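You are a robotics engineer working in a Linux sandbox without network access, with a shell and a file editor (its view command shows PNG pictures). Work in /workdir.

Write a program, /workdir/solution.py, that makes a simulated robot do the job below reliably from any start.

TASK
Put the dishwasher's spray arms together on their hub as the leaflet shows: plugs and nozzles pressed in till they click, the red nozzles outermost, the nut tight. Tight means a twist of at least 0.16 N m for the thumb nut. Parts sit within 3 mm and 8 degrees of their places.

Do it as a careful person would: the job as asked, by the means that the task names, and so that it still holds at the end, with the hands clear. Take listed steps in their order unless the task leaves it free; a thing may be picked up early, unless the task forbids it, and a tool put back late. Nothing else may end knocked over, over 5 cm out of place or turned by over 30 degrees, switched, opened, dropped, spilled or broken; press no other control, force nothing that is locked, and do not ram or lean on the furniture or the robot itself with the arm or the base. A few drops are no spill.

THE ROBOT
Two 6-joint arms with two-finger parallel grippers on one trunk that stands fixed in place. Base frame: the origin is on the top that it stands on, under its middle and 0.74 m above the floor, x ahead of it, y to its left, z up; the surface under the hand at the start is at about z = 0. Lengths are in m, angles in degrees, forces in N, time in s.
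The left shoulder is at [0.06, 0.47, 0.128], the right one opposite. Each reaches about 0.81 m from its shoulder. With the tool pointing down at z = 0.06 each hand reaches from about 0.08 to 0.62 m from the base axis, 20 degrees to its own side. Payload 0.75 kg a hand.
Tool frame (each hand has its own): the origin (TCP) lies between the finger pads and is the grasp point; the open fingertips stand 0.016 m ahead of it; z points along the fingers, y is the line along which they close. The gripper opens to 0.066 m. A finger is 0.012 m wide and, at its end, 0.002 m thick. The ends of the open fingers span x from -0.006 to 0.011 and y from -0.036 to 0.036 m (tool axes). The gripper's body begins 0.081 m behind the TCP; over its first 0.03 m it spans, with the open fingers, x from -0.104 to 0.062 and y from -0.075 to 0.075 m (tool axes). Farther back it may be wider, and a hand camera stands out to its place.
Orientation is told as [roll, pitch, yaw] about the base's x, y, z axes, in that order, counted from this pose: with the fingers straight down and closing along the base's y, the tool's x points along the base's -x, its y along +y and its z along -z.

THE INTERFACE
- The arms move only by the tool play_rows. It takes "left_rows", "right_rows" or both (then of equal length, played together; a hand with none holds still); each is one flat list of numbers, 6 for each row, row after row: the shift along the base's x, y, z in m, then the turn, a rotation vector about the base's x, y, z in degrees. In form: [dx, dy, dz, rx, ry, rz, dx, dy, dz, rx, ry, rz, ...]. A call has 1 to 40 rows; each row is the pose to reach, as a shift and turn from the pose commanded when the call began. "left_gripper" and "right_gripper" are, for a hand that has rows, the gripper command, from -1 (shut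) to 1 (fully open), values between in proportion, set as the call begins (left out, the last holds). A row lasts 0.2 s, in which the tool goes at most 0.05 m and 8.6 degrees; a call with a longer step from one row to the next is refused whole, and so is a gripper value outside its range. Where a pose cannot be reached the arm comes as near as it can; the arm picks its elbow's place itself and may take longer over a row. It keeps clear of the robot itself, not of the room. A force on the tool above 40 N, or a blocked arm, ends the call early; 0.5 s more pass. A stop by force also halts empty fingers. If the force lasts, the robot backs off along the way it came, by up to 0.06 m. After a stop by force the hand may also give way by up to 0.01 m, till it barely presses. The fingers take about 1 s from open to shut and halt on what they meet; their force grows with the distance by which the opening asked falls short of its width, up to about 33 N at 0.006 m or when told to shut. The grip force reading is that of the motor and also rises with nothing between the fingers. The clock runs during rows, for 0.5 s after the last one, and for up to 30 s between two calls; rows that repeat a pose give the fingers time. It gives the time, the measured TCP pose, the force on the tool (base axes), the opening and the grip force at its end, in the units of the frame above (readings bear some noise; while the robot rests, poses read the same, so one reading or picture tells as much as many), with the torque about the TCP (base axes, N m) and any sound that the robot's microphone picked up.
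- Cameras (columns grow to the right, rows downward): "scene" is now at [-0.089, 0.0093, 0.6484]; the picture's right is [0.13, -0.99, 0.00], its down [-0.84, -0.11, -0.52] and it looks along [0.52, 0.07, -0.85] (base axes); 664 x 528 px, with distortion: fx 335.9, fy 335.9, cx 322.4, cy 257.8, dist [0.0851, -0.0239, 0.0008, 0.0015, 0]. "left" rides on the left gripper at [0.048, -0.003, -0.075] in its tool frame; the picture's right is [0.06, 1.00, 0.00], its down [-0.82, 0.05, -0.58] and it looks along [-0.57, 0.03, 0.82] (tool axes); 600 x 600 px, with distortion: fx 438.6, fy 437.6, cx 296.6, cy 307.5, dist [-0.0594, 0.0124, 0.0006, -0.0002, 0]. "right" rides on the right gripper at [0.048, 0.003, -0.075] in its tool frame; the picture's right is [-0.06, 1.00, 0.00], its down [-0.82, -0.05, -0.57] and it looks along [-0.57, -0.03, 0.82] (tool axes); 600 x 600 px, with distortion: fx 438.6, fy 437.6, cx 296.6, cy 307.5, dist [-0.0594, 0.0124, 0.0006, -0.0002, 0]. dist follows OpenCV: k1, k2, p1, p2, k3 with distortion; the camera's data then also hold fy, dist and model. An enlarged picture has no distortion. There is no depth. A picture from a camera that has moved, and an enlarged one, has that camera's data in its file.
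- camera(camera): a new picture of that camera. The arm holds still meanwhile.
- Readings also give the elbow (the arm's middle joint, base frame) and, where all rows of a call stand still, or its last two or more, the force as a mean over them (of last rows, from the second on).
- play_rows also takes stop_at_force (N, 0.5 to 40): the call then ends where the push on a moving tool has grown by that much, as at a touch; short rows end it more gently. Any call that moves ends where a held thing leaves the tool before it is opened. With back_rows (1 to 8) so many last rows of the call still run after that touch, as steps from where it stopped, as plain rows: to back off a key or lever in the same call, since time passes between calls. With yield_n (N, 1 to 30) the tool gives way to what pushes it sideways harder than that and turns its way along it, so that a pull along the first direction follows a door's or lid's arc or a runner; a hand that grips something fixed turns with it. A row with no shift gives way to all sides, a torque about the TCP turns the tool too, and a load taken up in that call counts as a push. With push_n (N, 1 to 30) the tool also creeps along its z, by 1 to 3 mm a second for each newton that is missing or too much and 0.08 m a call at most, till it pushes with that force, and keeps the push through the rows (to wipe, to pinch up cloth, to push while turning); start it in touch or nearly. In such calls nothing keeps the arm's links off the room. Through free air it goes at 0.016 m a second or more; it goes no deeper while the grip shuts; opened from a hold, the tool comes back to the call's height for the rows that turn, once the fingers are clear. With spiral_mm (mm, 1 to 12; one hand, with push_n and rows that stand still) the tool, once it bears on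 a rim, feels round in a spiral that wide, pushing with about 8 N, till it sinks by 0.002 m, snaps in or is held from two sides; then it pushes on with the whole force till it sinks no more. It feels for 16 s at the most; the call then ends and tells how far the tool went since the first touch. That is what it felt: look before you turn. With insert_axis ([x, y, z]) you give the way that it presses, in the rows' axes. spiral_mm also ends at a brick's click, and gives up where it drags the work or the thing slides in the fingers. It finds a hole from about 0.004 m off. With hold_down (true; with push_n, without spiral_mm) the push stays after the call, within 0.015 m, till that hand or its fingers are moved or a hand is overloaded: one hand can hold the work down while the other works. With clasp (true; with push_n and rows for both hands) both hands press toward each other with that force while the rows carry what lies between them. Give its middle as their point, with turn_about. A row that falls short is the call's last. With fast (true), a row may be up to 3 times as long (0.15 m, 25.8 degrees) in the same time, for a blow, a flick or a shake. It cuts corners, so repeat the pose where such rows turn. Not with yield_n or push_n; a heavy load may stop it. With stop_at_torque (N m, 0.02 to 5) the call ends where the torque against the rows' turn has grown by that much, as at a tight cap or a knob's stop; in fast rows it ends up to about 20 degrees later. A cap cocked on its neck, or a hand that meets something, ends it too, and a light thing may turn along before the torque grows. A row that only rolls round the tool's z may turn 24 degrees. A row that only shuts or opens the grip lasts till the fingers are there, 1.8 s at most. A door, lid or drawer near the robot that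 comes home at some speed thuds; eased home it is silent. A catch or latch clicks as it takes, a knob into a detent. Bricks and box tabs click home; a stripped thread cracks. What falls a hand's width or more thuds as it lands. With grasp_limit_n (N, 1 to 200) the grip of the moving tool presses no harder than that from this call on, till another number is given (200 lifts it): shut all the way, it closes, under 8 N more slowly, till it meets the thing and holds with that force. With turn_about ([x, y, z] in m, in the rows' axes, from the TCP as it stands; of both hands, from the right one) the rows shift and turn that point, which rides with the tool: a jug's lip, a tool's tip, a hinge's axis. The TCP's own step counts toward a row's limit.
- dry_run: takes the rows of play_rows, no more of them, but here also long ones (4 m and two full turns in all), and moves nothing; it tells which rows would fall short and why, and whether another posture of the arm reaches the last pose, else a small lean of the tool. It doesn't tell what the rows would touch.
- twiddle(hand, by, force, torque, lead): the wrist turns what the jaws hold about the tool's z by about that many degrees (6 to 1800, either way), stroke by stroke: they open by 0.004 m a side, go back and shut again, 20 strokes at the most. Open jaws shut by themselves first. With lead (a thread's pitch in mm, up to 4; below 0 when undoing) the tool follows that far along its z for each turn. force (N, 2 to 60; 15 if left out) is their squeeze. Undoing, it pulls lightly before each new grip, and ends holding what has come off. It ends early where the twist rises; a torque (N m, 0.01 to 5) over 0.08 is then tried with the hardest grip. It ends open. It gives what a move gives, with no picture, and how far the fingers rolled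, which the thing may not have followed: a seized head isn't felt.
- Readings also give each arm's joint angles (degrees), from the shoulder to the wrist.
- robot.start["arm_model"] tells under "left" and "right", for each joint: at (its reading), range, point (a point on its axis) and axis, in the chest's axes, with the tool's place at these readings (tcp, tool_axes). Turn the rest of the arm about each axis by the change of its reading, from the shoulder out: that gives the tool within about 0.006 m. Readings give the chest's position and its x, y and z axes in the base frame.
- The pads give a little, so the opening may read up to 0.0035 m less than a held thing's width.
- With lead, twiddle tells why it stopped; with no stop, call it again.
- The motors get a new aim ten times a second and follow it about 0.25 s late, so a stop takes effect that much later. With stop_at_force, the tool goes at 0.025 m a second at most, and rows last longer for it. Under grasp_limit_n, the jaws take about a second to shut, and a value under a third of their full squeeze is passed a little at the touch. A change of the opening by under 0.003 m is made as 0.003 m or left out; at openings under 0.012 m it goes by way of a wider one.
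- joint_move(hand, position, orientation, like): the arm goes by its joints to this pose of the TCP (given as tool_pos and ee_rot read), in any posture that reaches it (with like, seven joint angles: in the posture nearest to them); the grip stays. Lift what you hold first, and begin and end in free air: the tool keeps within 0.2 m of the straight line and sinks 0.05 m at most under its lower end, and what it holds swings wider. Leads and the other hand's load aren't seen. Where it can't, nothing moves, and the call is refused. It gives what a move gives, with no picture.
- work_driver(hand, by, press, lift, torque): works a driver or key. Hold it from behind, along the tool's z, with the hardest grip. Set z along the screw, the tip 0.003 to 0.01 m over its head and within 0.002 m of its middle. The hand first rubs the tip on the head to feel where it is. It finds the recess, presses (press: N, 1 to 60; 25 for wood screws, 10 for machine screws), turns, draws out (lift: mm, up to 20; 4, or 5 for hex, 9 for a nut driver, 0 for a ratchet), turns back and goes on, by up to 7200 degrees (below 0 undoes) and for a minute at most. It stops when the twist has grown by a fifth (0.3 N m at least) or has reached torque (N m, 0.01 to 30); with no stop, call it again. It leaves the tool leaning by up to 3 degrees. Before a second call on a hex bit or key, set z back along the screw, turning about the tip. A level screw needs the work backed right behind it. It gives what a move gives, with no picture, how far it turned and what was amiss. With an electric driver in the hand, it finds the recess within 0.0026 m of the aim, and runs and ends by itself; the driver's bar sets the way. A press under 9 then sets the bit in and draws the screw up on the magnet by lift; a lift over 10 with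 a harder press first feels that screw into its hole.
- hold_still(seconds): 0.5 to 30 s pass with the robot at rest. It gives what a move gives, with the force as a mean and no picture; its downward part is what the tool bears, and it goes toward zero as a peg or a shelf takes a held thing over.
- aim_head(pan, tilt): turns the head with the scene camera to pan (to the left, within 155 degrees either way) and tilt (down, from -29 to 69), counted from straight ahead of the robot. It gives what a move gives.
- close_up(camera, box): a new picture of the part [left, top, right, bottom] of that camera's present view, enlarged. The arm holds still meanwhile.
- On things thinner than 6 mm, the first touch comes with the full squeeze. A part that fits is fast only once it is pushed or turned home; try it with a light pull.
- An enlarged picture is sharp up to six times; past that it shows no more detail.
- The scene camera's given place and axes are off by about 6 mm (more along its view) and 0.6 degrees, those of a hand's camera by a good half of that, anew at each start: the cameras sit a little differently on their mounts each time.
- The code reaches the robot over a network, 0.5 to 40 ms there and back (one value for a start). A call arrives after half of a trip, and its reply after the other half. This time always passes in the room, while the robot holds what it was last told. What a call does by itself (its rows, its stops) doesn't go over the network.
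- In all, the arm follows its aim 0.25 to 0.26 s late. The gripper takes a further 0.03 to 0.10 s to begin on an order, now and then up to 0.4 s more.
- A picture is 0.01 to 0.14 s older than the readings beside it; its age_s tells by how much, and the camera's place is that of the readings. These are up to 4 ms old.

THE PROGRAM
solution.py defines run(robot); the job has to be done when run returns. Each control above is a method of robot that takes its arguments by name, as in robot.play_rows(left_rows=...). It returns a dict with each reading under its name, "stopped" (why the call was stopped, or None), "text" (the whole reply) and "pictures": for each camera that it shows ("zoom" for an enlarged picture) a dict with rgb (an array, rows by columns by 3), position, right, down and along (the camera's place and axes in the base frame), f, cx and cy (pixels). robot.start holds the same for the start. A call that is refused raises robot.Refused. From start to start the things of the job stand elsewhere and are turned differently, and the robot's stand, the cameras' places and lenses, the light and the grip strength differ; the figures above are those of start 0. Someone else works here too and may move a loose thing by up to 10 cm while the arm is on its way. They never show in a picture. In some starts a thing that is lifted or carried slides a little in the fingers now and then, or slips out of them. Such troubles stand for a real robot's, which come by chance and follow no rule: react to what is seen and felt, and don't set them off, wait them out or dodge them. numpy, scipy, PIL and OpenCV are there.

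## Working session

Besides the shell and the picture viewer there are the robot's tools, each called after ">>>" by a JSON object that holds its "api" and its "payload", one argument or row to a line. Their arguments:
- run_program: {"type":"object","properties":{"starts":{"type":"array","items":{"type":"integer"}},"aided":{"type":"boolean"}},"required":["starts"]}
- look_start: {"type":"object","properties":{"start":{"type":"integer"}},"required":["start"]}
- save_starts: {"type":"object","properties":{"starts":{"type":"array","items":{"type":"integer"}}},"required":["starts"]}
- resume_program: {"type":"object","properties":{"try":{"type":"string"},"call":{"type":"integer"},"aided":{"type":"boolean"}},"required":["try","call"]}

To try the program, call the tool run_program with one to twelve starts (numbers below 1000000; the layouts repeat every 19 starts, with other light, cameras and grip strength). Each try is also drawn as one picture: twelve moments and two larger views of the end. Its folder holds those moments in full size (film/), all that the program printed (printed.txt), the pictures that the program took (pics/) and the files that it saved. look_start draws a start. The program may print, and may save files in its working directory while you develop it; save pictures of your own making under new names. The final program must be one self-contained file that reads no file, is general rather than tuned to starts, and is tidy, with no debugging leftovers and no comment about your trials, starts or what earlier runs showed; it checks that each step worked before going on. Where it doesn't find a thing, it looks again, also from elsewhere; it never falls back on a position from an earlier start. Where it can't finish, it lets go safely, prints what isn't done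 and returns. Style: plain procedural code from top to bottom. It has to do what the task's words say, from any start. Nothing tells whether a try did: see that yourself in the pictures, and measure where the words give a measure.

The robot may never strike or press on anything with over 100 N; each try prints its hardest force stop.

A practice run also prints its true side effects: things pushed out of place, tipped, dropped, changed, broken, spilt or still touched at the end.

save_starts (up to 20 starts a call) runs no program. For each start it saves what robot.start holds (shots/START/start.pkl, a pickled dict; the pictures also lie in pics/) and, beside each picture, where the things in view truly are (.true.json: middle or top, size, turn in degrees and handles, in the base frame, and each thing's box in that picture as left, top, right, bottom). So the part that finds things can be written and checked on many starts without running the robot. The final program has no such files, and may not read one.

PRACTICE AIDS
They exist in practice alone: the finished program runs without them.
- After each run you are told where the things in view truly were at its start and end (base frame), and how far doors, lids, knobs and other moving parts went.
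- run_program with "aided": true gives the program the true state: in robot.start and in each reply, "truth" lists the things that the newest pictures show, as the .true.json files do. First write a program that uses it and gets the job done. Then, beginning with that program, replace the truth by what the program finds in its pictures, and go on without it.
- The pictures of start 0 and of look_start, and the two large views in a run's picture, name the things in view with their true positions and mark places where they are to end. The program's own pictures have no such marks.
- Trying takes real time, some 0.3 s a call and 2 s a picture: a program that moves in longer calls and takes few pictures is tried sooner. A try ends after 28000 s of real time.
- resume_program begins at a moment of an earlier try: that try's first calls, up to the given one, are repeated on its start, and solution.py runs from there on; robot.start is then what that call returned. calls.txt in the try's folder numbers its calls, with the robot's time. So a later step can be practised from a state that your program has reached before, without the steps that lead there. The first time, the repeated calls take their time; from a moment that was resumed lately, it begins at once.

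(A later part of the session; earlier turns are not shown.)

```bash
cd /workdir/src; cat d_arm.py e_look.py
```

```text
# ---------------------------------------------------------------- the arms

DOWN = np.diag([-1.0, 1.0, -1.0])
TIP = np.array([3.3, 0.0, 16.2])
JOINTS = [0, 1, 3, 4, 5, 6]
FRICTION = np.array([0.18, 0.52, 0.45, 0.2, 0.22, 0.25])
STIFFNESS = np.array([43.0, 265.0, 227.0, 10.0, 37.0, 10.0])
TOO_SMALL = np.array([0.25, 0.15, 0.25, 0, 0, 0.5])
TRAVEL_HEIGHT = 185
FULL_OPENING = 66


def read_pose(reply, name):
    axes = Rotation.from_euler("xyz", reply[name + "_ee_rot"], degrees=True).as_matrix()
    return pose(1000 * np.array(reply[name + "_tool_pos"]), axes @ DOWN)


def camera_pose(picture):
    axes = np.stack([picture["right"], picture["down"], picture["along"]], 1)
    return pose(1000 * np.array(picture["position"]), Rotation.from_matrix(axes).as_matrix())


def set_up_arm(name, start):
    """An arm's 'error' holds its joint offsets, its base's shift and its camera's misfit."""
    model = start["arm_model"][name]
    shoulder, elbow, wrist = 1000 * np.array(model["point"])[[1, 3, 5]]
    upper = elbow - shoulder
    outward = turn(z=heading(wrist - shoulder))[:, 0]
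    return dict(
        name=name, shoulder=shoulder + 1000 * np.array(start["chest position"]),
        links=(norm(upper), norm(wrist - elbow), norm(1000 * np.array(model["tcp"]) - wrist)),
        rise=heading([upper @ outward, upper[2]]) + model["at"][1],
        range=np.array(model["range"])[JOINTS], error=np.zeros(15), aim=None, held=None, calibrated=False,
        slack=np.c_[np.zeros(6), FRICTION], slack_doubt=np.tile(np.diag([0.15, 0.13]) ** 2, (6, 1, 1)),
        mount=inv(read_pose(start, name)) @ camera_pose(start["pictures"][name]))


def take_readings(reply):
    for name, arm in arms.items():
        arm["q"] = inverse(arm, read_pose(reply, name))
        arm["width"], arm["angles"] = 1000 * reply[name + "_width"], list(reply[name + "_joint angles"])
    return reply


def order(arm, control, **arguments):
    """Call a control that moves this arm. After a stop, its commanded pose is no longer known."""
    try:
        reply = take_readings(getattr(job["robot"], control)(**arguments))
    except job["robot"].Refused as refusal:
        raise Trouble(f"a move of the {arm['name']} arm was refused: {refusal}")
    if any(word in str(reply.get("heard")) for word in ("snap", "click")):
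        job["clicked"] = True
    if reply["stopped"]:
        arm["aim"] = None
        raise Trouble(f"the {arm['name']} arm was stopped: {reply['stopped']}")
    return reply


def forward(arm, q):
    upper, fore, hand = arm["links"]
    base = turn(z=-q[0])
    elbow = base @ turn(y=q[1] + q[2] - 90)
    axes = elbow @ turn(x=-q[3]) @ turn(y=q[4]) @ turn(x=-q[5]) @ turn(y=90)
    place = upper * (base @ turn(y=q[1] - arm["rise"]))[:, 0] + fore * elbow[:, 0]
    return pose(arm["shoulder"] + place + hand * axes[:, 2], axes)


def inverse(arm, T):
    upper, fore, hand = arm["links"]
    wrist = T[:3, 3] - hand * T[:3, 2] - arm["shoulder"]
    span = min(norm(wrist), upper + fore - 0.01)
    corners = np.array([upper ** 2 - fore ** 2 + span ** 2, span ** 2 - upper ** 2 - fore ** 2])
    lift, bend = np.degrees(np.arccos(np.clip(corners / (2 * upper * np.array([span, fore])), -1, 1)))
    slope = heading([norm(wrist[:2]), wrist[2]]) + lift
    q = np.array([-heading(wrist), arm["rise"] - slope, bend + 90 - arm["rise"], 0, 0, 0])
    M = turn(y=90 - q[1] - q[2]) @ turn(z=q[0]) @ T[:3, :3] @ turn(y=-90)
    q[3:] = heading([-M[2, 0], -M[1, 0]]), tilt_of(M[::-1, ::-1]), heading([M[0, 2], -M[0, 1]])
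    if abs(q[3]) > 90:
        q[3:] = wrap(q[3] + 180), -q[4], wrap(q[5] + 180)
    return q


def tool_at(arm, q=None):
    """Where the tool truly is when the joints read q."""
    q = arm["q"] if q is None else q
    return pose(arm["error"][6:9]) @ forward(arm, q + arm["error"][:6])


def camera_at(arm, q):
    return tool_at(arm, q) @ arm["mount"] @ nudge(arm["error"][9:])


def joints_for(arm, T):
    return inverse(arm, pose(-arm["error"][6:9]) @ T) - arm["error"][:6]


def reachable(arm, T, least_bend=45):
    """Inside the joints' ranges, off the wrist's dead point and with the elbow kept from the side walls."""
    q = joints_for(arm, T)
    inside = (q > arm["range"][:, 0] + 6) & (q < arm["range"][:, 1] - 6)
    elbow_out = 300 * np.sin(np.radians(-q[1])) * np.sin(np.radians(q[0])) * np.sign(arm["shoulder"][1])
    return bool(inside.all() and abs(q[0]) < 105 and least_bend < q[2] < 160 and abs(q[3]) < 80 and q[4] > 15
                and elbow_out < 55)


def jacobian(arm, q, point):
    """Shift of a point of the tool, and the tool's turn, for a degree of each joint."""
    T = tool_at(arm, q)
    columns = []
    for step in 0.01 * np.eye(6):
        moved = tool_at(arm, q + step)
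        columns.append(np.r_[apply(moved, point) - apply(T, point), change_of(moved @ inv(T))[3:]])
    return 100 * np.array(columns).T


def sag(arm, q):
    """How far the arm's own weight pulls each joint past its command."""
    upper, fore = np.cos(np.radians([arm["rise"] - q[1], q[1] + q[2] - 90]))
    sideways = np.sin(np.radians(q[3])) * np.sin(np.radians(q[4])) * fore
    return np.array([0, 0.65 * upper + 0.54 * fore, 0.06 * upper + 0.5 * fore, -0.73 * sideways, 0, 0])


def learn_slack(arm, offset, side):
    """Update each joint's bias and friction from where it came to rest beside its command."""
    for joint in np.flatnonzero(side):
        doubt, ways = arm["slack_doubt"][joint], np.array([1, -side[joint]])
        gain = doubt @ ways / (ways @ doubt @ ways + 0.2 ** 2)
        arm["slack"][joint] += gain * np.clip(offset[joint] - ways @ arm["slack"][joint], -0.5, 0.5)
        doubt -= np.outer(gain, ways @ doubt)
    arm["slack"][:, 1] = np.clip(arm["slack"][:, 1], 0.3 * FRICTION, 2 * FRICTION)


def drive(arm, path, opening=None, push=None, touching=False, **options):
    """Play joint angles, a row each, making up for sag, friction and a push (N, one a row)."""
    name, start = arm["name"], arm["q"]
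    steps = np.diff(np.vstack([start, path]), axis=0)
    travelled = np.abs(path[-1] - start).max()
    arm["slack"][:, 0] *= np.exp(-travelled / 40)
    arm["slack_doubt"] += np.diag([min(0.02 + 0.003 * travelled, 0.12), 0.005]) ** 2
    bias, friction = arm["slack"].T
    commands, side = [], np.zeros(6)
    for q, step, force in zip(path, steps, np.zeros((len(path), 3)) if push is None else push):
        side = np.where(np.abs(step) > 0.002, np.sign(step), side) * (np.abs(steps).sum(0) > 0.04)
        give = 3.283 * force @ jacobian(arm, q, TIP)[:3] / STIFFNESS - sag(arm, q)
        commands.append(q + give - bias + friction * side)
    last = commands[-1]
    if not touching:
        commands += [last, last, last - friction * side]
    if opening is not None:
        options[name + "_gripper"] = gripper_command(opening)
    aims = within_row_limits(arm["aim"], [forward(arm, q) for q in commands])
    for first in range(0, len(aims), 40):
        rows = [np.r_[(T - arm["aim"])[:3, 3] / 1000, change_of(T @ inv(arm["aim"]))[3:]]
                for T in aims[first:first + 40]]
        reply = order(arm, "play_rows", **{name + "_rows": np.ravel(rows).tolist()}, **options)
        arm["aim"] = aims[first:first + 40][-1]
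    if not touching:
        if np.abs(arm["q"] - path[-1]).max() > 3.5:
            arm["aim"] = None
            raise Trouble(f"the {name} arm did not get to where it was sent")
        learn_slack(arm, arm["q"] - last + give, side)
    return reply


def gripper_command(opening):
    return float(np.clip(2 * opening / FULL_OPENING - 1, -1, 1))


def set_fingers(arm, opening):
    order(arm, "play_rows", **{arm["name"] + "_rows": [0] * 6, arm["name"] + "_gripper": gripper_command(opening)})


def roll(arm, angle):
    """Turn the wrist alone, clockwise as seen from behind; gives the twist that it then bears."""
    parts = np.linspace(0, angle, int(abs(angle) / 23.5) + 2)[1:]
    rows = [np.r_[0, 0, 0, part * arm["aim"][:3, 2]] for part in parts]
    reply = order(arm, "play_rows", **{arm["name"] + "_rows": np.ravel(rows).tolist()})
    arm["aim"] = arm["aim"] @ pose(axes=turn(z=angle))
    lag = arm["q"][5] - inverse(arm, arm["aim"])[5]
    return (np.radians(lag) * STIFFNESS[5] - arm["aim"][:3, 2] @ reply[arm["name"] + "_wrist_torque"]) / 2


def take_command(arm):
    """Rows count from the commanded pose, which is not read out: a short move by the joints sets it."""
    q = joints_for(arm, raised(tool_at(arm), 15))
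    aim = forward(arm, np.clip(q, arm["range"][:, 0] + 6, arm["range"][:, 1] - 6))
    angles = Rotation.from_matrix(aim[:3, :3] @ DOWN).as_euler("xyz", degrees=True)
    order(arm, "joint_move", hand=arm["name"], position=(aim[:3, 3] / 1000).tolist(), orientation=angles.tolist(),
          like=arm["angles"])
    arm["aim"] = aim


def within_row_limits(start, aims):
    rows = []
    for T in aims:
        change = change_of(inv(start) @ T)
        count = int(max(norm(change[:3]) / 49, norm(change[3:]) / 8.4)) + 1
        rows += [start @ nudge(change * k / count) for k in range(1, count + 1)]
        start = T
    return rows


def round_shoulder(arm, T):
    """A pose as bearing, distance and height from the shoulder, and three turns of the tool."""
    offset = T[:3, 3] - arm["shoulder"]
    axes = Rotation.from_matrix(turn(z=-heading(offset)) @ T[:3, :3] @ DOWN)
    return np.r_[heading(offset), norm(offset[:2]), offset[2], axes.as_euler("XYZ", degrees=True)]


def from_shoulder(arm, numbers):
    bearing = turn(z=numbers[0])
    axes = bearing @ Rotation.from_euler("XYZ", numbers[3:], degrees=True).as_matrix() @ DOWN
    return pose(arm["shoulder"] + bearing @ [numbers[1], 0, numbers[2]], axes)


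def between(arm, start, goal, stride):
    """Poses that lead round the shoulder from start to goal and ease in at the end."""
    a, b = round_shoulder(arm, start), round_shoulder(arm, goal)
    length = norm([np.radians(b[0] - a[0]) * max(a[1], b[1]), *(b - a)[1:3]])
    angle = norm(b[3:] - a[3:] + [0, 0, b[0] - a[0]])
    strides = max(length / stride, angle / 7.5)
    weights = [0.5] + [1] * int(np.ceil(strides - 1.15)) + [0.5, 0.15] if length > 3 or angle > 3 else [1, 0.3]
    return [from_shoulder(arm, a + (b - a) * part) for part in np.cumsum(weights) / sum(weights)]


def spare_small_moves(arm, goal, point):
    """The pose near goal that brings the point there without tiny moves of the sticky joints."""
    q = joints_for(arm, goal)
    free = np.abs(q - arm["q"]) >= TOO_SMALL
    weights = np.array([1, 1, 0.4, 0.6, 0.6, 0.3])
    J = jacobian(arm, q, point) * weights[:, None]
    change = np.where(free, 0, arm["q"] - q)
    change[free] = np.linalg.lstsq(J[:, free], -J @ change, rcond=None)[0]
    return tool_at(arm, q + change)


def move(arm, *goals, stride=42, point=TIP, **options):
    """Move the tool through these poses."""
    start, poses = tool_at(arm), []
    for goal in (*goals[:-1], spare_small_moves(arm, goals[-1], point)):
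        poses += between(arm, start, goal, stride)
        start = goal
    return drive(arm, [joints_for(arm, T) for T in poses], **options)


def travel(arm, goal, height=TRAVEL_HEIGHT, **options):
    """Go up, across at a height that clears the work, and down to the goal."""
    start = tool_at(arm)
    corners = [raised(T, height - apply(T, TIP)[2]) for T in (start, goal) if apply(T, TIP)[2] < height - 5]
    return move(arm, *corners, goal, **options)


def tool_pose(tip, yaw, lean=0.0):
    """The fingertips at tip, closing level across the heading yaw and leaning toward it."""
    return pose(tip, turn(z=yaw) @ turn(y=-lean) @ DOWN) @ pose(-TIP)


def bearing_of(arm, place):
    return heading(np.asarray(place)[:2] - arm["shoulder"][:2])


def park(arm):
    goal = tool_pose([*(arm["shoulder"][:2] + [270, 0]), 240], 0)
    if norm((tool_at(arm) - goal)[:3, 3]) > 40:
        travel(arm, goal, opening=None if arm["held"] else FULL_OPENING)


def make_room_for(arm):
    for other in arms.values():
        if other is not arm:
            park(other)


# ---------------------------------------------------------------- finding the parts

ZONES = {"left": ((110, 60), (560, 580)), "middle": ((110, -250), (560, 250)), "right": ((110, -620), (560, -80))}
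TRAY_FLOOR = 4.75


def photo(arm):
    picture = job["robot"].camera(camera=arm["name"])["pictures"][arm["name"]]
    return make_view(picture, camera_at(arm, arm["q"]))


def known_things(*but):
    return [thing for thing in things if thing["T"] is not None and all(thing is not other for other in but)]


def the(kind):
    return next(thing for thing in things if thing["kind"] == kind)


def shift_thing(thing, T):
    """Note a thing's new pose; what sits on it goes along."""
    for other in things:
        if other["base"] is thing:
            shift_thing(other, T @ inv(thing["T"]) @ other["T"])
    thing["T"] = T


def seat_of(thing):
    return the(thing["goes on"])["T"] @ thing["seat"]


def middle_of(thing):
    return apply(thing["T"], [0, 0, thing["shape"]["grip"]])


def past_fingers(view, arm):
    return covered(view, [apply(tool_at(arm), finger_corners(arm["width"], side)) for side in (1, -1)])


def view_for(view, thing):
    """A view of a thing, with the things near it in the way."""
    near = [other for other in known_things(thing) if norm((middle_of(other) - middle_of(thing))[:2]) < 170]
    return dict(view, others=[(other["shape"], other["T"]) for other in near])


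def spun(T, shape, angles):
    """The pose turned about the upright line through the shape's middle."""
    middle = apply(T, [0, 0, shape["grip"]])
    return [pose(middle, turn(z=angle)) @ pose(-middle) @ T for angle in angles]


def tumbles_of(shape):
    """The other ways in which a small part can rest on the origin: on its side or on its head."""
    lying = pose((0, 0, shape["radius"]), turn(y=90)) @ pose((0, 0, -shape["grip"]))
    head_down = [] if shape.get("reversible") else [pose((0, 0, shape["height"]), turn(y=180))]
    return spun(lying, shape, range(0, 360, 15)) + head_down


def lowest_point(shape, T):
    return T[2, 3] + min(0, shape["height"] * T[2, 2]) - shape["radius"] * norm(T[:2, 2])


def grounded(view, shape, T):
    """The pose slid along the line of sight until it rests on the tray or the table, whichever shows round it."""
    around = circle(shape["radius"] + 4, count=24) + apply(T, [0, 0, shape["grip"]]) * [1, 1, 0] + [0, 0, 3]
    pixels = project(view, around)
    seen = ~hidden_by(shape, apply(inv(T), around), apply(inv(T), view["T"][:3, 3]), 1) & (sample(view["free"], pixels) > 0)
    floor = TRAY_FLOOR * (sample(colour_mask(view, "blue"), pixels[seen]).sum() > 0.6 * seen.sum())
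    ray = apply(T, [0, 0, shape["grip"]]) - view["T"][:3, 3]
    return pose(ray / ray[2] * (floor - lowest_point(shape, T))) @ T


def best_match(view, shape, hits, spread, reaches):
    results = [dict(fit(view, shape, T, spread, reaches), guess=T, score=score) for score, T in hits]
    return max(results, key=lambda result: result["share"] + result["score"], default=dict(share=0.0, score=0.0))


def scan(view, thing, low, high):
    """The best match for a loose thing between these corners of the table, however it lies."""
    shape, others = thing["shape"], known_things(thing)
    if thing["kind"] == "hub":
        shape, others = shape["foot"] if the("ring")["base"] else shape, []
    view = covered(view, [apply(other["T"], solid) for other in others for solid in other["shape"]["solids"]])
    places = grid(low, high, shape["step"]) + [0, 0, 3]
    if "boss" in shape:
        hits = [hit for _, T in search(view, shape["boss"], [np.eye(4)], places, 4)
                for hit in search(view, shape, spun(T, shape, np.arange(-90, 90, 1.5)), grid((-2, -2), (2, 2), 2))]
    else:
        hits = search(view, shape, [np.eye(4)], places, 3)
        if thing["kind"] != "hub" and max([0] + [score for score, _ in hits]) < 0.33:
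            hits += search(view, shape, tumbles_of(shape), places, 3)
    match = best_match(view, shape, hits, [3, 3, 3, 2, 2, 2], (3, 2, 2))
    if match["share"] < 0.5 or match["score"] < 0.15:
        return 0, None
    return match["share"] + match["score"], grounded(view, shape, match["guess"])


def scene_views():
    """With the arms out of the way, enlarged pictures of the table's left, middle and right."""
    robot, views = job["robot"], {}
    for arm in arms.values():
        park(arm)
    picture = robot.camera(camera="scene")["pictures"]["scene"]
    whole = make_view(picture, camera_pose(picture))
    for name, (low, high) in ZONES.items():
        pixels = project(whole, np.array([[x, y, 20] for x, y in (low, high, (low[0], high[1]), (high[0], low[1]))]))
        box = np.clip([pixels.min(0), pixels.max(0)], 0, np.array(whole["free"].shape[::-1]) - 1)
        zoom = robot.close_up(camera="scene", box=box.ravel().astype(int).tolist())["pictures"]["zoom"]
        views[name] = make_view(zoom, camera_pose(zoom))
    return whole, views


def find_trays(view):
    """The outlines of the two biggest blue patches in the middle of the table, the right one first."""
    places = grid((130, -620), (580, 620), 4) + [0, 0, 8]
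    blue = sample(colour_mask(view, "tray"), project(view, places)).reshape(len(np.unique(places[:, 1])), -1)
    patches = cv2.findContours(cv2.morphologyEx(blue.astype(np.uint8), cv2.MORPH_OPEN, np.ones((2, 2))),
                               cv2.RETR_EXTERNAL, cv2.CHAIN_APPROX_SIMPLE)[0]
    boxes = [cv2.boxPoints(cv2.minAreaRect(patch)) * 4 + [130, -620] for patch in sorted(patches, key=cv2.contourArea)[-2:]]
    return sorted(boxes, key=lambda box: box[:, 1].mean())


def survey():
    """With the scene camera, find the hub, the turn of the spray arms on it, and the loose parts."""
    whole, views = scene_views()
    loose = [thing for thing in things[1:] if not thing["base"] and all(thing is not arm["held"] for arm in arms.values())]
    for thing in loose:
        thing["T"] = None
    for thing in sorted([the("hub"), *loose], key=lambda thing: list(SHAPES).index(thing["kind"])):
        found = scan(views[thing["shape"]["zone"]], thing, *ZONES[thing["shape"]["zone"]])
        if found[0] < 1.05 and thing["kind"] != "hub":
            found = max(found, scan(views["middle"], thing, *ZONES["middle"]), key=lambda pair: pair[0])
        note("survey", thing["kind"], found[0], *(() if found[1] is None else (apply(found[1], [0, 0, thing["shape"]["grip"]]), tilt_of(found[1]))))
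        if found[1] is not None:
            shift_thing(thing, found[1])
            thing["doubt"] = 8
        if thing["kind"] == "hub":
            find_turns(views["middle"])
    if "fixtures" not in job:
        job["trays"] = find_trays(whole)
        job["fixtures"] = fixtures(job["trays"])


def find_turns(view):
    """The spray arms spin on the spindle; find how those that are on it point."""
    above = []
    for thing in (the("narrow arm"), the("wide arm")):
        if thing["base"]:
            shape, place = thing["shape"], thing["base"]["T"][:3, 3] + thing["seat"][:3, 3]
            level = pose(place, turn(z=heading(thing["T"][:3, 0])))
            for _, T in search(dict(view, others=above), shape, spun(level, shape, np.arange(-90, 90, 1.5)), grid((-4, -4), (4, 4), 2)):
                note("turn", thing["kind"], wrap(heading(T[:3, 0]) - heading(thing["T"][:3, 0])), _)
                shift_thing(thing, pose(place, T[:3, :3]))
                thing["seat"] = inv(thing["base"]["T"]) @ thing["T"]
            above = [(shape, thing["T"])]


def hunt(thing):
    """Look all over the table for a missing thing with the hands' cameras, until it is found."""
    for arm in sorted(arms.values(), key=lambda arm: arm["name"] != thing["hand"]):
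        make_room_for(arm)
        for x, y in (200, 100), (380, 130), (200, 300), (400, 330), (330, 480):
            target = np.array([x, y * np.sign(arm["shoulder"][1]), 0])
            travel(arm, viewpoint(arm, target, 10, 0, 0, 15), opening=None if arm["held"] else FULL_OPENING)
            quality, T = scan(past_fingers(photo(arm), arm), thing, target[:2] - 160, target[:2] + 160)
            note("hunt", thing["kind"], target, quality, None if T is None else T[:3, 3])
            if quality > 1:
                shift_thing(thing, T)
                return


def sight(view, thing, window, spread, heights=(0,)):
    """Look for a thing within window of where it was and as it lay."""
    shape, T, view = thing["shape"], thing["T"], view_for(view, thing)
    if tilt_of(T) < 20:
        shape = shape.get("head", shape)
    angles = np.arange(-12, 12.1, 1.5) if "boss" in shape else (-12, 0, 12) if 45 < tilt_of(T) < 135 else (0,)
    rests = [raised(rest, height) for rest in spun(T, shape, angles) for height in heights]
    hits = search(view, shape, rests, grid((-window, -window), (window, window), shape["step"]), 2)
    return best_match(view, shape, hits, spread, (16, 12, 8, 5, 3, 2) if len(heights) > 1 else (8, 5, 3, 2))


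# ---------------------------------------------------------------- learning where the hands truly are

ERROR_SPREAD = np.array([1, 0.7, 0.7, 2, 2, 2, 8, 8, 3, 4, 4, 4, 0.4, 0.4, 0.4])
HUB_VIEWS = [(10, 0, 0, 18), (25, 20, 60, 12), (10, -15, 105, 22), (35, 0, 0, 10), (25, -20, -60, 22), (10, 15, -105, 14)]
TRAY_VIEWS = [(5, -12, -70, 15), (-5, 0, 0, 15), (10, 12, 70, 15)]


def viewpoint(arm, target, lean, side, roll, below):
    """A pose well above the work that shows the camera the target, as near to these angles as the arm gets."""
    changes = [(share, extra) for share in (1, 0.7, 0.4, 0) for extra in range(-30, 25, 6)]
    for share, extra in sorted(changes, key=lambda change: abs(change[1]) - 50 * change[0]):
        axes = turn(z=bearing_of(arm, target)) @ turn(x=share * side) @ turn(y=-lean - extra) @ turn(z=share * roll) @ DOWN
        ray = axes @ turn(y=-below)[:, 2]
        T = pose(target - axes @ arm["mount"][:3, 3] - 290 * ray, axes)
        T = pose(ray * min((TRAVEL_HEIGHT + 15 - apply(T, TIP)[2]) / ray[2], 0)) @ T
        if pose_cost(arm, T, job["fixtures"], 0, 0) < NO_ROOM / 2:
            return T
    raise Trouble(f"the {arm['name']} hand cannot get a view of the work")


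def sighting(view, shape, match):
    """What a match says of the shape's pose as the camera sees it, and how firmly."""
    seen = inv(view["T"]) @ match["T"] @ pose((0, 0, shape["grip"]))
    noise = inv(match["weight"] + 1e-6 * np.eye(6)) + np.diag([0.15, 0.15, 0.15, 0.1, 0.1, 0.1]) ** 2
    noise[:3, :3] += np.outer(inv(seen)[:3, 3], inv(seen)[:3, 3]) * (0.1 / shape["radius"]) ** 2
    return inv(seen), np.linalg.cholesky(inv(noise)).T


def sight_fingers(view, arm):
    """Match the fingers, first to the outline of what is black and then to the picture itself."""
    shape, spread = finger_shape(arm["width"]), [4, 4, 4, 0.3, 0.3, 0.3]
    black = np.dstack([cv2.GaussianBlur(200 * (view["rgb"].max(2) < 70).astype(np.float32), (0, 0), 1)] * 3)
    rough = fit(dict(view, soft=black), shape, tool_at(arm), spread, (40, 30, 20, 12, 8, 5, 3))
    match = fit(view, shape, rough["T"], spread, (2, 2))
    return [sighting(view, shape, match)] if match["share"] > 0.8 else []


def solve_errors(arm, marks, looks, fingers):
    """Fit the arm's errors and the places of the marks to all sightings; gives each sighting's misfit."""
    def misfits(numbers):
        arm["error"] = numbers[:15]
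        for mark, (x, y, angle) in zip(marks, numbers[15:].reshape(-1, 3)):
            mark["T"] = pose((x, y, 0)) @ spun(mark["first"], mark["shape"], [angle])[0]
        middles = [mark["T"] @ pose((0, 0, mark["shape"]["grip"])) for mark in marks]
        rows = [firmness @ change_of(back @ inv(arm["mount"] @ nudge(numbers[9:15]))) for back, firmness in fingers]
        for q, sightings in looks:
            camera = inv(camera_at(arm, q))
            rows += [firmness @ change_of(back @ camera @ middles[k]) for k, back, firmness in sightings]
        return np.concatenate([*rows, numbers / spreads])

    spreads = np.r_[ERROR_SPREAD, np.ravel([(mark["doubt"], mark["doubt"], 5) for mark in marks])]
    start = np.r_[arm["error"], np.ravel([(*(middle_of(mark) - middle_of(dict(mark, T=mark["first"])))[:2], 0) for mark in marks])]
    result = least_squares(misfits, start, x_scale=spreads, loss="soft_l1", f_scale=2, ftol=1e-3, max_nfev=25)
    return norm(misfits(result.x)[:-len(spreads)].reshape(-1, 6), axis=1)


def calibrate(arm):
    """Look at the fingers, the hub and the arm's own tray from several sides and fit the arm's errors to that."""
    marks = [thing for thing in known_things() if thing["shape"]["zone"] in ("middle", arm["name"])]
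    for mark in marks:
        mark["first"] = mark["T"]
    looks, fingers, arm["error"] = [], [], np.zeros(15)
    for number, angles in enumerate(HUB_VIEWS + TRAY_VIEWS):
        wanted = [0] if number < len(HUB_VIEWS) else range(1, len(marks))
        target = np.mean([middle_of(marks[k]) for k in wanted], axis=0) + [0, 0, 20]
        travel(arm, viewpoint(arm, target, *angles), opening=FULL_OPENING if number < len(HUB_VIEWS) else 40)
        view = photo(arm)
        fingers += sight_fingers(view, arm)
        looks.append((arm["q"], []))
        for k in wanted:
            window, heights = (50, range(-32, 33, 8)) if number < 2 else (20, (-8, 0, 8))
            match = sight(past_fingers(view, arm), marks[k], window, [10, 10, 10, 3, 3, 3], heights)
            if match["share"] > 0.55 and match["count"] > 40:
                looks[-1][1].append((k, *sighting(view, marks[k]["shape"], match)))
            elif k == 0:
                raise Trouble("the hub is not where it was")
        misfits = solve_errors(arm, marks, looks, fingers)
    note("calibrated", arm["name"], arm["error"], misfits)
    agreed = misfits[len(fingers):] < 11
    if len(fingers) < 3 or agreed[:len(HUB_VIEWS)].sum() < len(HUB_VIEWS) - 1 or agreed.sum() < len(HUB_VIEWS) + 4:
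        raise Trouble(f"the {arm['name']} hand's views do not agree")
    for mark in marks:
        mark["doubt"] = 1
    arm["calibrated"] = True
```

```bash
cd /workdir/src; cat f_plan.py g_hands.py
```

```text
# ---------------------------------------------------------------- choosing how to hold and where to go

BODY = np.array([[-104, -75, -200], [66, 75, -81]])
CAMERA = np.array([[25, -25, -100], [72, 25, -62]])
FINGER_TIP = np.array([[-1.7, 0], [8.4, 1.8]])
FINGER_ROOT = np.array([[-25, 0], [21, 31.5]])
LEANS = (0, 12, 24, 35, 44, 54, -12, -24, -36)
CAMERA_AXIS = np.array([-0.57, 0, 0.82])
NO_ROOM = 20


def corners_of(box):
    return np.array(np.meshgrid(*box.T)).reshape(3, -1).T


def fixtures(trays):
    """Points on the trays' rims and collars and on the robot's post and bases, and fences beyond the trays."""
    right, left = trays
    points = [along_line(np.r_[a, 12], np.r_[b, 12])[0] for tray in trays for a, b in zip(tray, np.roll(tray, 1, 0))]
    axes = turn(z=heading(right[1] - right[0]))
    collared = [thing for thing in known_things() if thing["hand"] == "right" and tilt_of(thing["T"]) < 20]
    rows = np.array([thing["T"][:3, 3] @ axes for thing in collared]).reshape(-1, 3)
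    points += [circle(8, 11, 8) + axes @ [u, v, 0] for u in rows[:, 0] for v in rows[:, 1]]
    for z in range(10, 330, 20):
        points.append(circle(50, z))
        points += [circle(100 if z < 40 else 70, z, 24) + arm["shoulder"] * [1, 1, 0] for arm in arms.values() if z < 180]
        points.append(grid((left[:, 0].max() + 30 + 0.3 * z, left[:, 1].min() - 40), (left[:, 0].max() + 30 + 0.3 * z, 600), 25) + [0, 0, z])
        for y in max(585, left[:, 1].max() + 30), min(-585, right[:, 1].min() - 180):
            points.append(grid((100, y), (600, y), 25) + [0, 0, z])
    for z in (20, 50, 80, 120):
        points.append(grid((330, right[:, 1].min() - 200), (600, right[:, 1].min() - 10 - 0.2 * z), 25) + [0, 0, z])
    return np.vstack(points)


def surroundings(places, *but):
    points = np.vstack([job["fixtures"], *[apply(thing["T"], thing["shape"]["points"][::2]) for thing in known_things(*but)]])
    return points[KDTree(np.atleast_2d(places)[:, :2]).query(points[:, :2])[0] < 260]


def gap_to(points, low, high):
    return norm(np.maximum(np.maximum(low - points, points - high), 0), axis=1).min(initial=100)


def pose_cost(arm, T, points, width, opening):
    """How awkward a pose of the tool is: out of easy reach, or tight among the points round it."""
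    if not (reachable(arm, T) and reachable(arm, raised(T, TRAVEL_HEIGHT - apply(T, TIP)[2]), 28)):
        return np.inf
    q, local = joints_for(arm, T), apply(inv(T), points)
    body = min(gap_to(local, *BODY), gap_to(local, *CAMERA), apply(T, corners_of(BODY))[:, 2].min() - TRAY_FLOOR)
    back = np.clip((TIP[2] - local[:, 2]) / 66, 0, 1)[:, None, None]
    low, high = (FINGER_TIP + (FINGER_ROOT - FINGER_TIP) * back + [[0, width / 2], [0, opening / 2]]).transpose(1, 0, 2)
    local[:, 1] = np.abs(local[:, 1])
    fingers = gap_to(local, np.c_[low, np.full(len(low), -81)], np.c_[high, np.full(len(low), TIP[2])])
    fingers = min(fingers, 2 + min(apply(T, finger_corners(opening, side))[:, 2].min() for side in (1, -1)))
    tight = 0.3 * max(4 - fingers, 0) ** 2 + 0.12 * max(14 - body, 0) ** 2
    awkward = abs(q[5]) / 90 + max(62 - q[2], 0) / 10 + max(45 - q[4], 0) / 15 + max(abs(q[3]) - 45, 0) / 15
    return tight + awkward + (1 + T[2, 2]) * 6 + abs(T[2, 1]) * 4


def widths_of(thing):
    """The width that the fingers close on, and how wide they open round it."""
    width = 2 * thing["shape"]["radius"]
    return width, min(width + (9 if width < 20 else 14), FULL_OPENING)


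def grips(thing):
    """Poses of the tool in which its pads lie flat on the sides of a thing."""
    shape, T = thing["shape"], thing["T"]
    low = T[2, 3] + shape["tips"] if tilt_of(T) < 45 else lowest_point(shape, T) + 2
    if 45 < tilt_of(T) < 135:
        ways = [(heading(T[:3, 2]) + yaw, lean, side) for yaw in (0, 180) for lean in LEANS for side in (0, 15, -15)]
    else:
        yaws = (0, 180) if "boss" in shape else range(0, 360, 15)
        ways = [(heading(T[:3, 0]) + yaw, lean, 0) for yaw in yaws for lean in LEANS]
    for yaw, lean, side in ways:
        axes = turn(z=yaw) @ turn(x=side) @ turn(y=-lean) @ DOWN
        room = middle_of(thing)[2] - low - abs(axes[2, :2]) @ [5, widths_of(thing)[1] / 2]
        depth = np.clip(room / -axes[2, 2], 1, 12)
        yield pose(middle_of(thing), axes) @ pose((0 if thing["kind"] == "nut" else -TIP[0], 0, depth - TIP[2]))


def seat_cost(thing, goal, tool):
    """A spray arm goes on across the right arm's line of reach, which brings both its ends within that reach.
    The nut needs an upright hand. A hand sees the most of a spray arm when its fingers close along it."""
    if "boss" in thing["shape"]:
        return (wrap(heading(goal[:3, 0]) - bearing_of(arms["right"], goal[:3, 3]) - 90, 180) / 12) ** 2
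    if thing["kind"] == "nut" and tool[2, 2] > -0.997:
        return np.inf
    return 4 * (1 - (tool[:3, 1] @ the(thing["goes on"])["T"][:3, 0]) ** 2) * (thing["goes on"] != "hub")


def best_goal(arm, thing, hold, goals):
    """Of goals, each a pose of the thing and a price (None on its seat), the best for this hold: its cost and pose."""
    best, points = (np.inf, None), surroundings(np.array([goal[:3, 3] for goal, _ in goals]), thing)
    for goal, price in goals:
        T = goal @ inv(hold)
        price = seat_cost(thing, goal, T) if price is None else price
        if price < best[0] and T[2, 2] < -0.5 and T[2, :3] @ CAMERA_AXIS < -0.3:
            best = min(best, (price + pose_cost(arm, T, points, *widths_of(thing)), goal), key=lambda pair: pair[0])
    return best


def best_grip(arm, thing, goals):
    """The best grip on a thing from which one of the goals can be reached: its cost, and its pose or None."""
    points = surroundings(middle_of(thing), thing)
    costed = sorted(((pose_cost(arm, T, points, *widths_of(thing)), T) for T in grips(thing)), key=lambda pair: pair[0])
    best, onward = (2 * NO_ROOM, None), {}
    for cost, T in costed:
        if cost >= min(best[0], NO_ROOM):
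            break
        hold = inv(T) @ thing["T"]
        slant = tuple(np.round(10 * hold[:3, 2])) + (round(hold[1, 1]) * ("boss" in thing["shape"]),)
        if slant not in onward:
            onward[slant] = best_goal(arm, thing, hold, goals)[0]
        if onward[slant] < NO_ROOM:
            best = min(best, (cost + onward[slant], T), key=lambda pair: pair[0])
    return best


def all_round(T, price):
    """Goals that leave a part's turn about its own axis free."""
    return [(T @ pose(axes=turn(z=angle)), price) for angle in range(0, 360, 15)]


def goals_for(thing):
    return all_round(seat_of(thing), None)


def clear_places(arm, thing):
    """The few roomiest places, on the table or a tray, within the arm's easy reach."""
    places = grid((140, -560), (460, 560), 10)
    places = places[np.abs(norm(places[:, :2] - arm["shoulder"][:2], axis=1) - 350) < 80]
    points = np.vstack([job["fixtures"], *[apply(other["T"], other["shape"]["points"]) for other in known_things(thing)]])
    room = KDTree(points[:, :2]).query(places[:, :2])[0]
    for place in places[peaks(room * (room > thing["shape"]["radius"] + 25), places, dict(radius=40), 6)]:
        on_tray = any(cv2.pointPolygonTest(tray.astype(np.float32), place[:2], False) > 0 for tray in job["trays"])
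        yield place + [0, 0, TRAY_FLOOR * on_tray]


def rests_for(arm, thing):
    """The best ways to put a part down in the clear, priced by how easily it is taken to its seat from there."""
    if "boss" in thing["shape"]:
        return [(thing["came from"], 0)]
    priced = {True: [], False: []}
    for place in clear_places(arm, thing):
        for T in (np.eye(4), *tumbles_of(thing["shape"])[:24:2]):
            cost = best_grip(arm, dict(thing, T=pose(place) @ T), goals_for(thing))[0]
            priced[bool(tilt_of(T) < 20)].append((cost / 4, pose(place) @ T))
    upright, lying = (sorted(priced[key], key=lambda pair: pair[0]) for key in (True, False))
    topples = 6 * ("head" in thing["shape"])
    return [goal for price, T in [(price + topples, T) for price, T in upright[:2]] + lying[:10] for goal in all_round(T, price)]


# ---------------------------------------------------------------- picking and placing

SLIDES = [(x, 0, z, 0, angle, 0) for angle in (0, 12, -12) for z in (0, 4, -4) for x in (0, 4, -4)]


def check_grip(arm):
    thing = arm["held"]
    if thing and abs(arm["width"] - arm["closed_on"]) > 4:
        arm["held"] = None
        raise Trouble(f"the {thing['kind']} slipped out of the fingers")


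def look(arm):
    """A picture from a hand. What the hand holds may have slid, so it is measured in that picture."""
    view, thing = past_fingers(photo(arm), arm), arm["held"]
    if thing:
        check_grip(arm)
        tool, best = tool_at(arm), dict(share=0.0)
        thing["T"] = tool @ arm["hold"]
        own_view = view_for(view, thing)
        for slide in SLIDES:
            match = fit(own_view, thing["shape"], tool @ nudge(slide) @ arm["hold"], [2] * 6, (12, 8, 5, 3, 2))
            best = match if match["share"] > best["share"] + 0.03 else best
            if best["share"] > 0.7:
                break
        if best["share"] < 0.5:
            raise Trouble(f"the {thing['kind']} cannot be made out between the fingers")
        note("hold", change_of(inv(tool) @ best["T"] @ inv(arm["hold"])), best["share"], best["count"], slide)
        thing["T"], arm["hold"] = best["T"], inv(tool) @ best["T"]
    return view


def spot(view, thing, window=15):
    """Find a resting thing in a hand's picture near where it was."""
    match = sight(view, thing, window, [5, 5, 1, 0.5, 0.5, 3])
    note("spot", thing["kind"], (match.get("T", thing["T"]) - thing["T"])[:3, 3], change_of(match.get("T", thing["T"]) @ inv(thing["T"]))[3:], match["share"], match.get("count"))
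    if match["share"] < 0.55 or match["count"] < 30:
        raise Trouble(f"the {thing['kind']} is not where it was")
    shift_thing(thing, match["T"])


def follow(view, thing):
    """Keep track of a thing that was just seen and may now be mostly hidden."""
    match = fit(view_for(view, thing), thing["shape"], thing["T"], [1.5, 1.5, 2, 0.6, 0.6, 2], (20, 12, 8, 5, 3, 2))
    note("follow", thing["kind"], (match["T"] - thing["T"])[:3, 3], change_of(match["T"] @ inv(thing["T"]))[3:], match["share"], match["count"])
    if match["share"] > 0.6:
        shift_thing(thing, match["T"])


def dipped(arm, q, depth, point):
    """The joints with the shoulder alone turned, so far that this point of the tool sinks by depth."""
    return q - np.eye(6)[1] * depth / jacobian(arm, q, point)[2, 1]


def miss_of(arm, goal, point, gap=0):
    """How far to the side and above its goal a point of the tool gets by sinking through the gap."""
    above = (apply(tool_at(arm), point) - apply(goal, point))[2]
    q = dipped(arm, arm["q"], above * (gap > 0), point)
    return norm((apply(tool_at(arm, q), point) - apply(goal, point))[:2]), above - gap


def settle(arm, goal, within, point=TIP, gap=0):
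    """Move until the readings put this point of the tool at its goal, or in line with it a gap above."""
    hover = tool_at(arm, dipped(arm, joints_for(arm, goal), -gap, point))
    for attempt in range(10):
        move(arm, hover, stride=10, point=point)
        aside, above = miss_of(arm, goal, point, gap)
        if aside < within + 0.04 * attempt and abs(above) < 1 + 0.25 * gap + 0.1 * attempt:
            break
    note("settle", attempt, aside, above)


def backed_off(T, distance):
    """A grip's pose drawn back, halfway between its own line and the steepest way that its fingers allow."""
    way = np.array([0, 0, 1]) - T[2, 1] * T[:3, 1] - T[:3, 2]
    return pose(distance * way / norm(way)) @ T


def relax(arm):
    """Stop pushing, without moving."""
    drive(arm, [arm["q"]] * 2, touching=True)


def take(arm, thing, grip):
    """Pick a thing up with this grip, looking at it twice on the way down."""
    hold = inv(grip) @ thing["T"]
    width, opening = widths_of(thing)
    make_room_for(arm)
    travel(arm, backed_off(grip, 60), opening=min(opening + 25, FULL_OPENING))
    spot(look(arm), thing, 25)
    move(arm, backed_off(thing["T"] @ inv(hold), 24), stride=25)
    spot(look(arm), thing, 8)
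    grip = thing["T"] @ inv(hold)
    move(arm, backed_off(grip, 16), opening=opening)
    settle(arm, grip, 1)
    set_fingers(arm, 0)
    note("width", arm["width"], width, apply(inv(grip) @ tool_at(arm), TIP) - TIP)
    if not -4.5 < arm["width"] - width < 2:
        set_fingers(arm, opening)
        raise Trouble(f"the fingers did not close on the {thing['kind']}")
    hold = inv(tool_at(arm)) @ thing["T"]
    hold[1, 3] -= apply(hold, [0, 0, thing["shape"]["grip"]])[1]
    arm.update(held=thing, hold=hold, closed_on=arm["width"])
    thing.update({"hand": arm["name"], "came from": thing["T"]})
    move(arm, raised(tool_at(arm), 30), stride=10)
    check_grip(arm)


def let_go(arm, push=0):
    """Open the fingers, after pressing what they hold home with up to this force."""
    thing = arm["held"]
    thing["T"], arm["held"] = tool_at(arm) @ arm["hold"], None
    if push:
        press(arm, push)
    relax(arm)
    set_fingers(arm, widths_of(thing)[1])


def bear_down(arm, path, push):
    """Follow a path of joint angles and bear down at its end with this force."""
    forces = [0] * len(path) + [push / 3, 2 * push / 3, push, push]
    return drive(arm, path + [path[-1]] * 4, push=np.outer(forces, [0, 0, -1]), touching=True)


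def dip(arm, depth, push, point=TIP):
    """Sink by the shoulder alone, so that friction keeps the other joints where they were lined up."""
    depths = np.linspace(0, depth, int(depth / 2.5) + 2)[1:]
    return bear_down(arm, [dipped(arm, arm["q"], depth, point) for depth in depths], push)


def press(arm, most):
    """Push straight down, harder and harder until something clicks, and ease off again."""
    start, job["clicked"] = tool_at(arm), False
    for push in range(8, most + 1, 4):
        q = joints_for(arm, raised(start, max((tool_at(arm) - start)[2, 3], -12)))
        reply = drive(arm, [q] * 4, push=np.outer(push + np.array([-3, -1.5, 0, 0]), [0, 0, -1]), touching=True)
        note("press", push, apply(tool_at(arm), TIP) - apply(start, TIP), reply[arm["name"] + "_contact_force"], arm["width"])
        if job["clicked"] or norm(reply[arm["name"] + "_contact_force"]) > 0.85 * most:
            break
    drive(arm, [q] * 4, push=np.outer(push * np.array([0.6, 0.3, 0, 0]), [0, 0, -1]), touching=True)


def foot_of(arm):
    """Where in the tool the held part's origin is."""
    return arm["hold"][:3, 3]


def choose_goal(arm, goals):
    cost, goal = best_goal(arm, arm["held"], arm["hold"], goals)
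    if cost >= NO_ROOM:
        raise Trouble(f"there is no way to put the {arm['held']['kind']} in place as it is held")
    return goal


def set_down(arm, rests):
    """Put the held part down in one of these ways."""
    goal = choose_goal(arm, rests)
    travel(arm, raised(goal, 20) @ inv(arm["hold"]))
    with suppress(Trouble):
        look(arm)
    if arm["held"]:
        settle(arm, goal @ inv(arm["hold"]), 1.5, gap=4)
        dip(arm, 6, 1.5)
        thing = arm["held"]
        let_go(arm)
        thing["T"] = pose((thing["T"] - goal)[:3, 3] * [1, 1, 0]) @ goal
        move(arm, backed_off(tool_at(arm), 30), stride=10)


def fetch(thing):
    """Pick a part up so that it can be put on its seat. One that lies awkwardly is first put down another way."""
    for _ in range(3):
        for arm in sorted(arms.values(), key=lambda arm: arm["name"] != thing["hand"]):
            cost, grip = best_grip(arm, thing, goals_for(thing))
            note("grip", thing["kind"], arm["name"], cost, None if grip is None else (180 - tilt_of(grip), joints_for(arm, grip)))
            if grip is not None:
                take(arm, thing, grip)
                return arm
        arm = arms[thing["hand"]]
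        rests = [] if "boss" in thing["shape"] else rests_for(arm, thing)
        note("rests", np.array([rest[1] for rest in rests[::24]]))
        grip = best_grip(arm, thing, rests)[1] if rests else None
        if grip is None:
            break
        take(arm, thing, grip)
        set_down(arm, rests)
    raise Trouble(f"there is no way to take the {thing['kind']} as it lies")


def entry_of(thing):
    return thing["shape"].get("entry", SPINDLE_TOP - thing["seat"][2, 3])


def height_over_seat(thing):
    return (inv(seat_of(thing)) @ thing["T"])[2, 3]


def rocking(thing):
    """How far a spray arm sinks at a part's seat as it rocks on the spindle under a push."""
    return 0.05 * abs(thing["seat"][0, 3])


def in_hole(view, thing):
    """Whether the stem of the held plug or nozzle is in its hole, seen while its push rocks the spray arm."""
    base, side = the(thing["goes on"]), np.sign(thing["seat"][0, 3])
    view, edge = view_for(view, base), pose((16 * side, 0, 0))
    rocked = [edge @ pose(axes=turn(y=rock * side, z=spin)) @ inv(edge) for spin in (0, 3, -3) for rock in (3, 0)]
    matches = [fit(view, base["shape"], base["T"] @ T, [1.5, 1.5, 2, 1, 1.5, 2], (20, 12, 8, 5, 3, 2)) for T in rocked]
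    best = max(matches, key=lambda match: match["share"])
    foot = (inv(best["T"] @ thing["seat"]) @ thing["T"])[:3, 3]
    note("in hole", thing["kind"], int(thing["seat"][0, 3]), thing["seat"][:3, :3] @ foot, change_of(inv(base["T"]) @ best["T"]), best["share"], best["count"])
    return best["share"] > 0.6 and norm(foot[:2]) < 1.5 and foot[2] < entry_of(thing) - 1.2


def peeking(arm, T, target, way):
    """The pose shifted on the level until the camera sees the target this way (in the tool's axes)."""
    eye, ray = apply(T, arm["mount"][:3, 3]), T[:3, :3] @ way
    return pose(target - eye - ray * (target - eye)[2] / ray[2]) @ T


def line_up(arm):
    """Look past the held part at its seat, then bring it in line with that, just short of the entry."""
    thing, hub = arm["held"], the("hub")
    base, entry, hides_base = the(thing["goes on"]), entry_of(thing), "boss" in thing["shape"]
    thing["seat"] = inv(base["T"]) @ choose_goal(arm, goals_for(thing))

    def tool_over_seat(height):
        return raised(seat_of(thing), entry + height) @ inv(arm["hold"])

    ways = [(-0.3, 0.5, 1), (-0.3, -0.5, 1)] if hides_base else [(-0.2, 0, 1), (-0.3, 0, 1)]
    peeks = [peeking(arm, tool_over_seat(26), apply(tool_over_seat(0), foot_of(arm)), way) for way in ways]
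    points = surroundings(base["T"][:3, 3], thing)
    travel(arm, min(peeks, key=lambda T: pose_cost(arm, T, points, 0, 0) // 2))
    view = look(arm)
    spot(view, hub if thing["kind"] == "nut" else base)
    if thing["kind"] == "nut":
        spot(view, base)
        thing["seat"][:2, 3] = apply(inv(base["T"]) @ hub["T"], [0, 0, SPINDLE_TOP])[:2]
        note("nut seat", thing["seat"][:3, 3])
    move(arm, tool_over_seat(20 if hides_base else 12), stride=15)
    for attempt in range(7):
        settle(arm, tool_over_seat(0), 1 if hides_base else 0.5, foot_of(arm), 4)
        view = look(arm)
        if not hides_base:
            follow(view, base)
        aside, above = miss_of(arm, tool_over_seat(0), foot_of(arm), 4)
        note("lined up", aside, above)
        if aside < (1.4 if hides_base else 0.8) + 0.1 * attempt and abs(above) < 3:
            return
    raise Trouble(f"the {thing['kind']} could not be lined up")


def inspect(arm, thing, find_base=spot):
    """Look at a part that was let go on its base; gives how high it stands over its seat."""
    view, shape = look(arm), thing["shape"].get("head", thing["shape"])
    find_base(view, thing["base"])
    view, seat = view_for(view, thing), seat_of(thing)
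    matches = [fit(view, shape, raised(seat, height), [0.7, 0.7, 2, 2, 2, 3]) for height in range(0, 10, 3)]
    best = max(matches, key=lambda match: match["share"])
    note("inspect", thing["kind"], change_of(inv(seat) @ best["T"]), best["share"], best["count"])
    if best["share"] < 0.5 or tilt_of(inv(seat) @ best["T"]) > 8:
        raise Trouble(f"the {thing['kind']} is not on its seat")
    thing["T"] = best["T"]
    return height_over_seat(thing)
```

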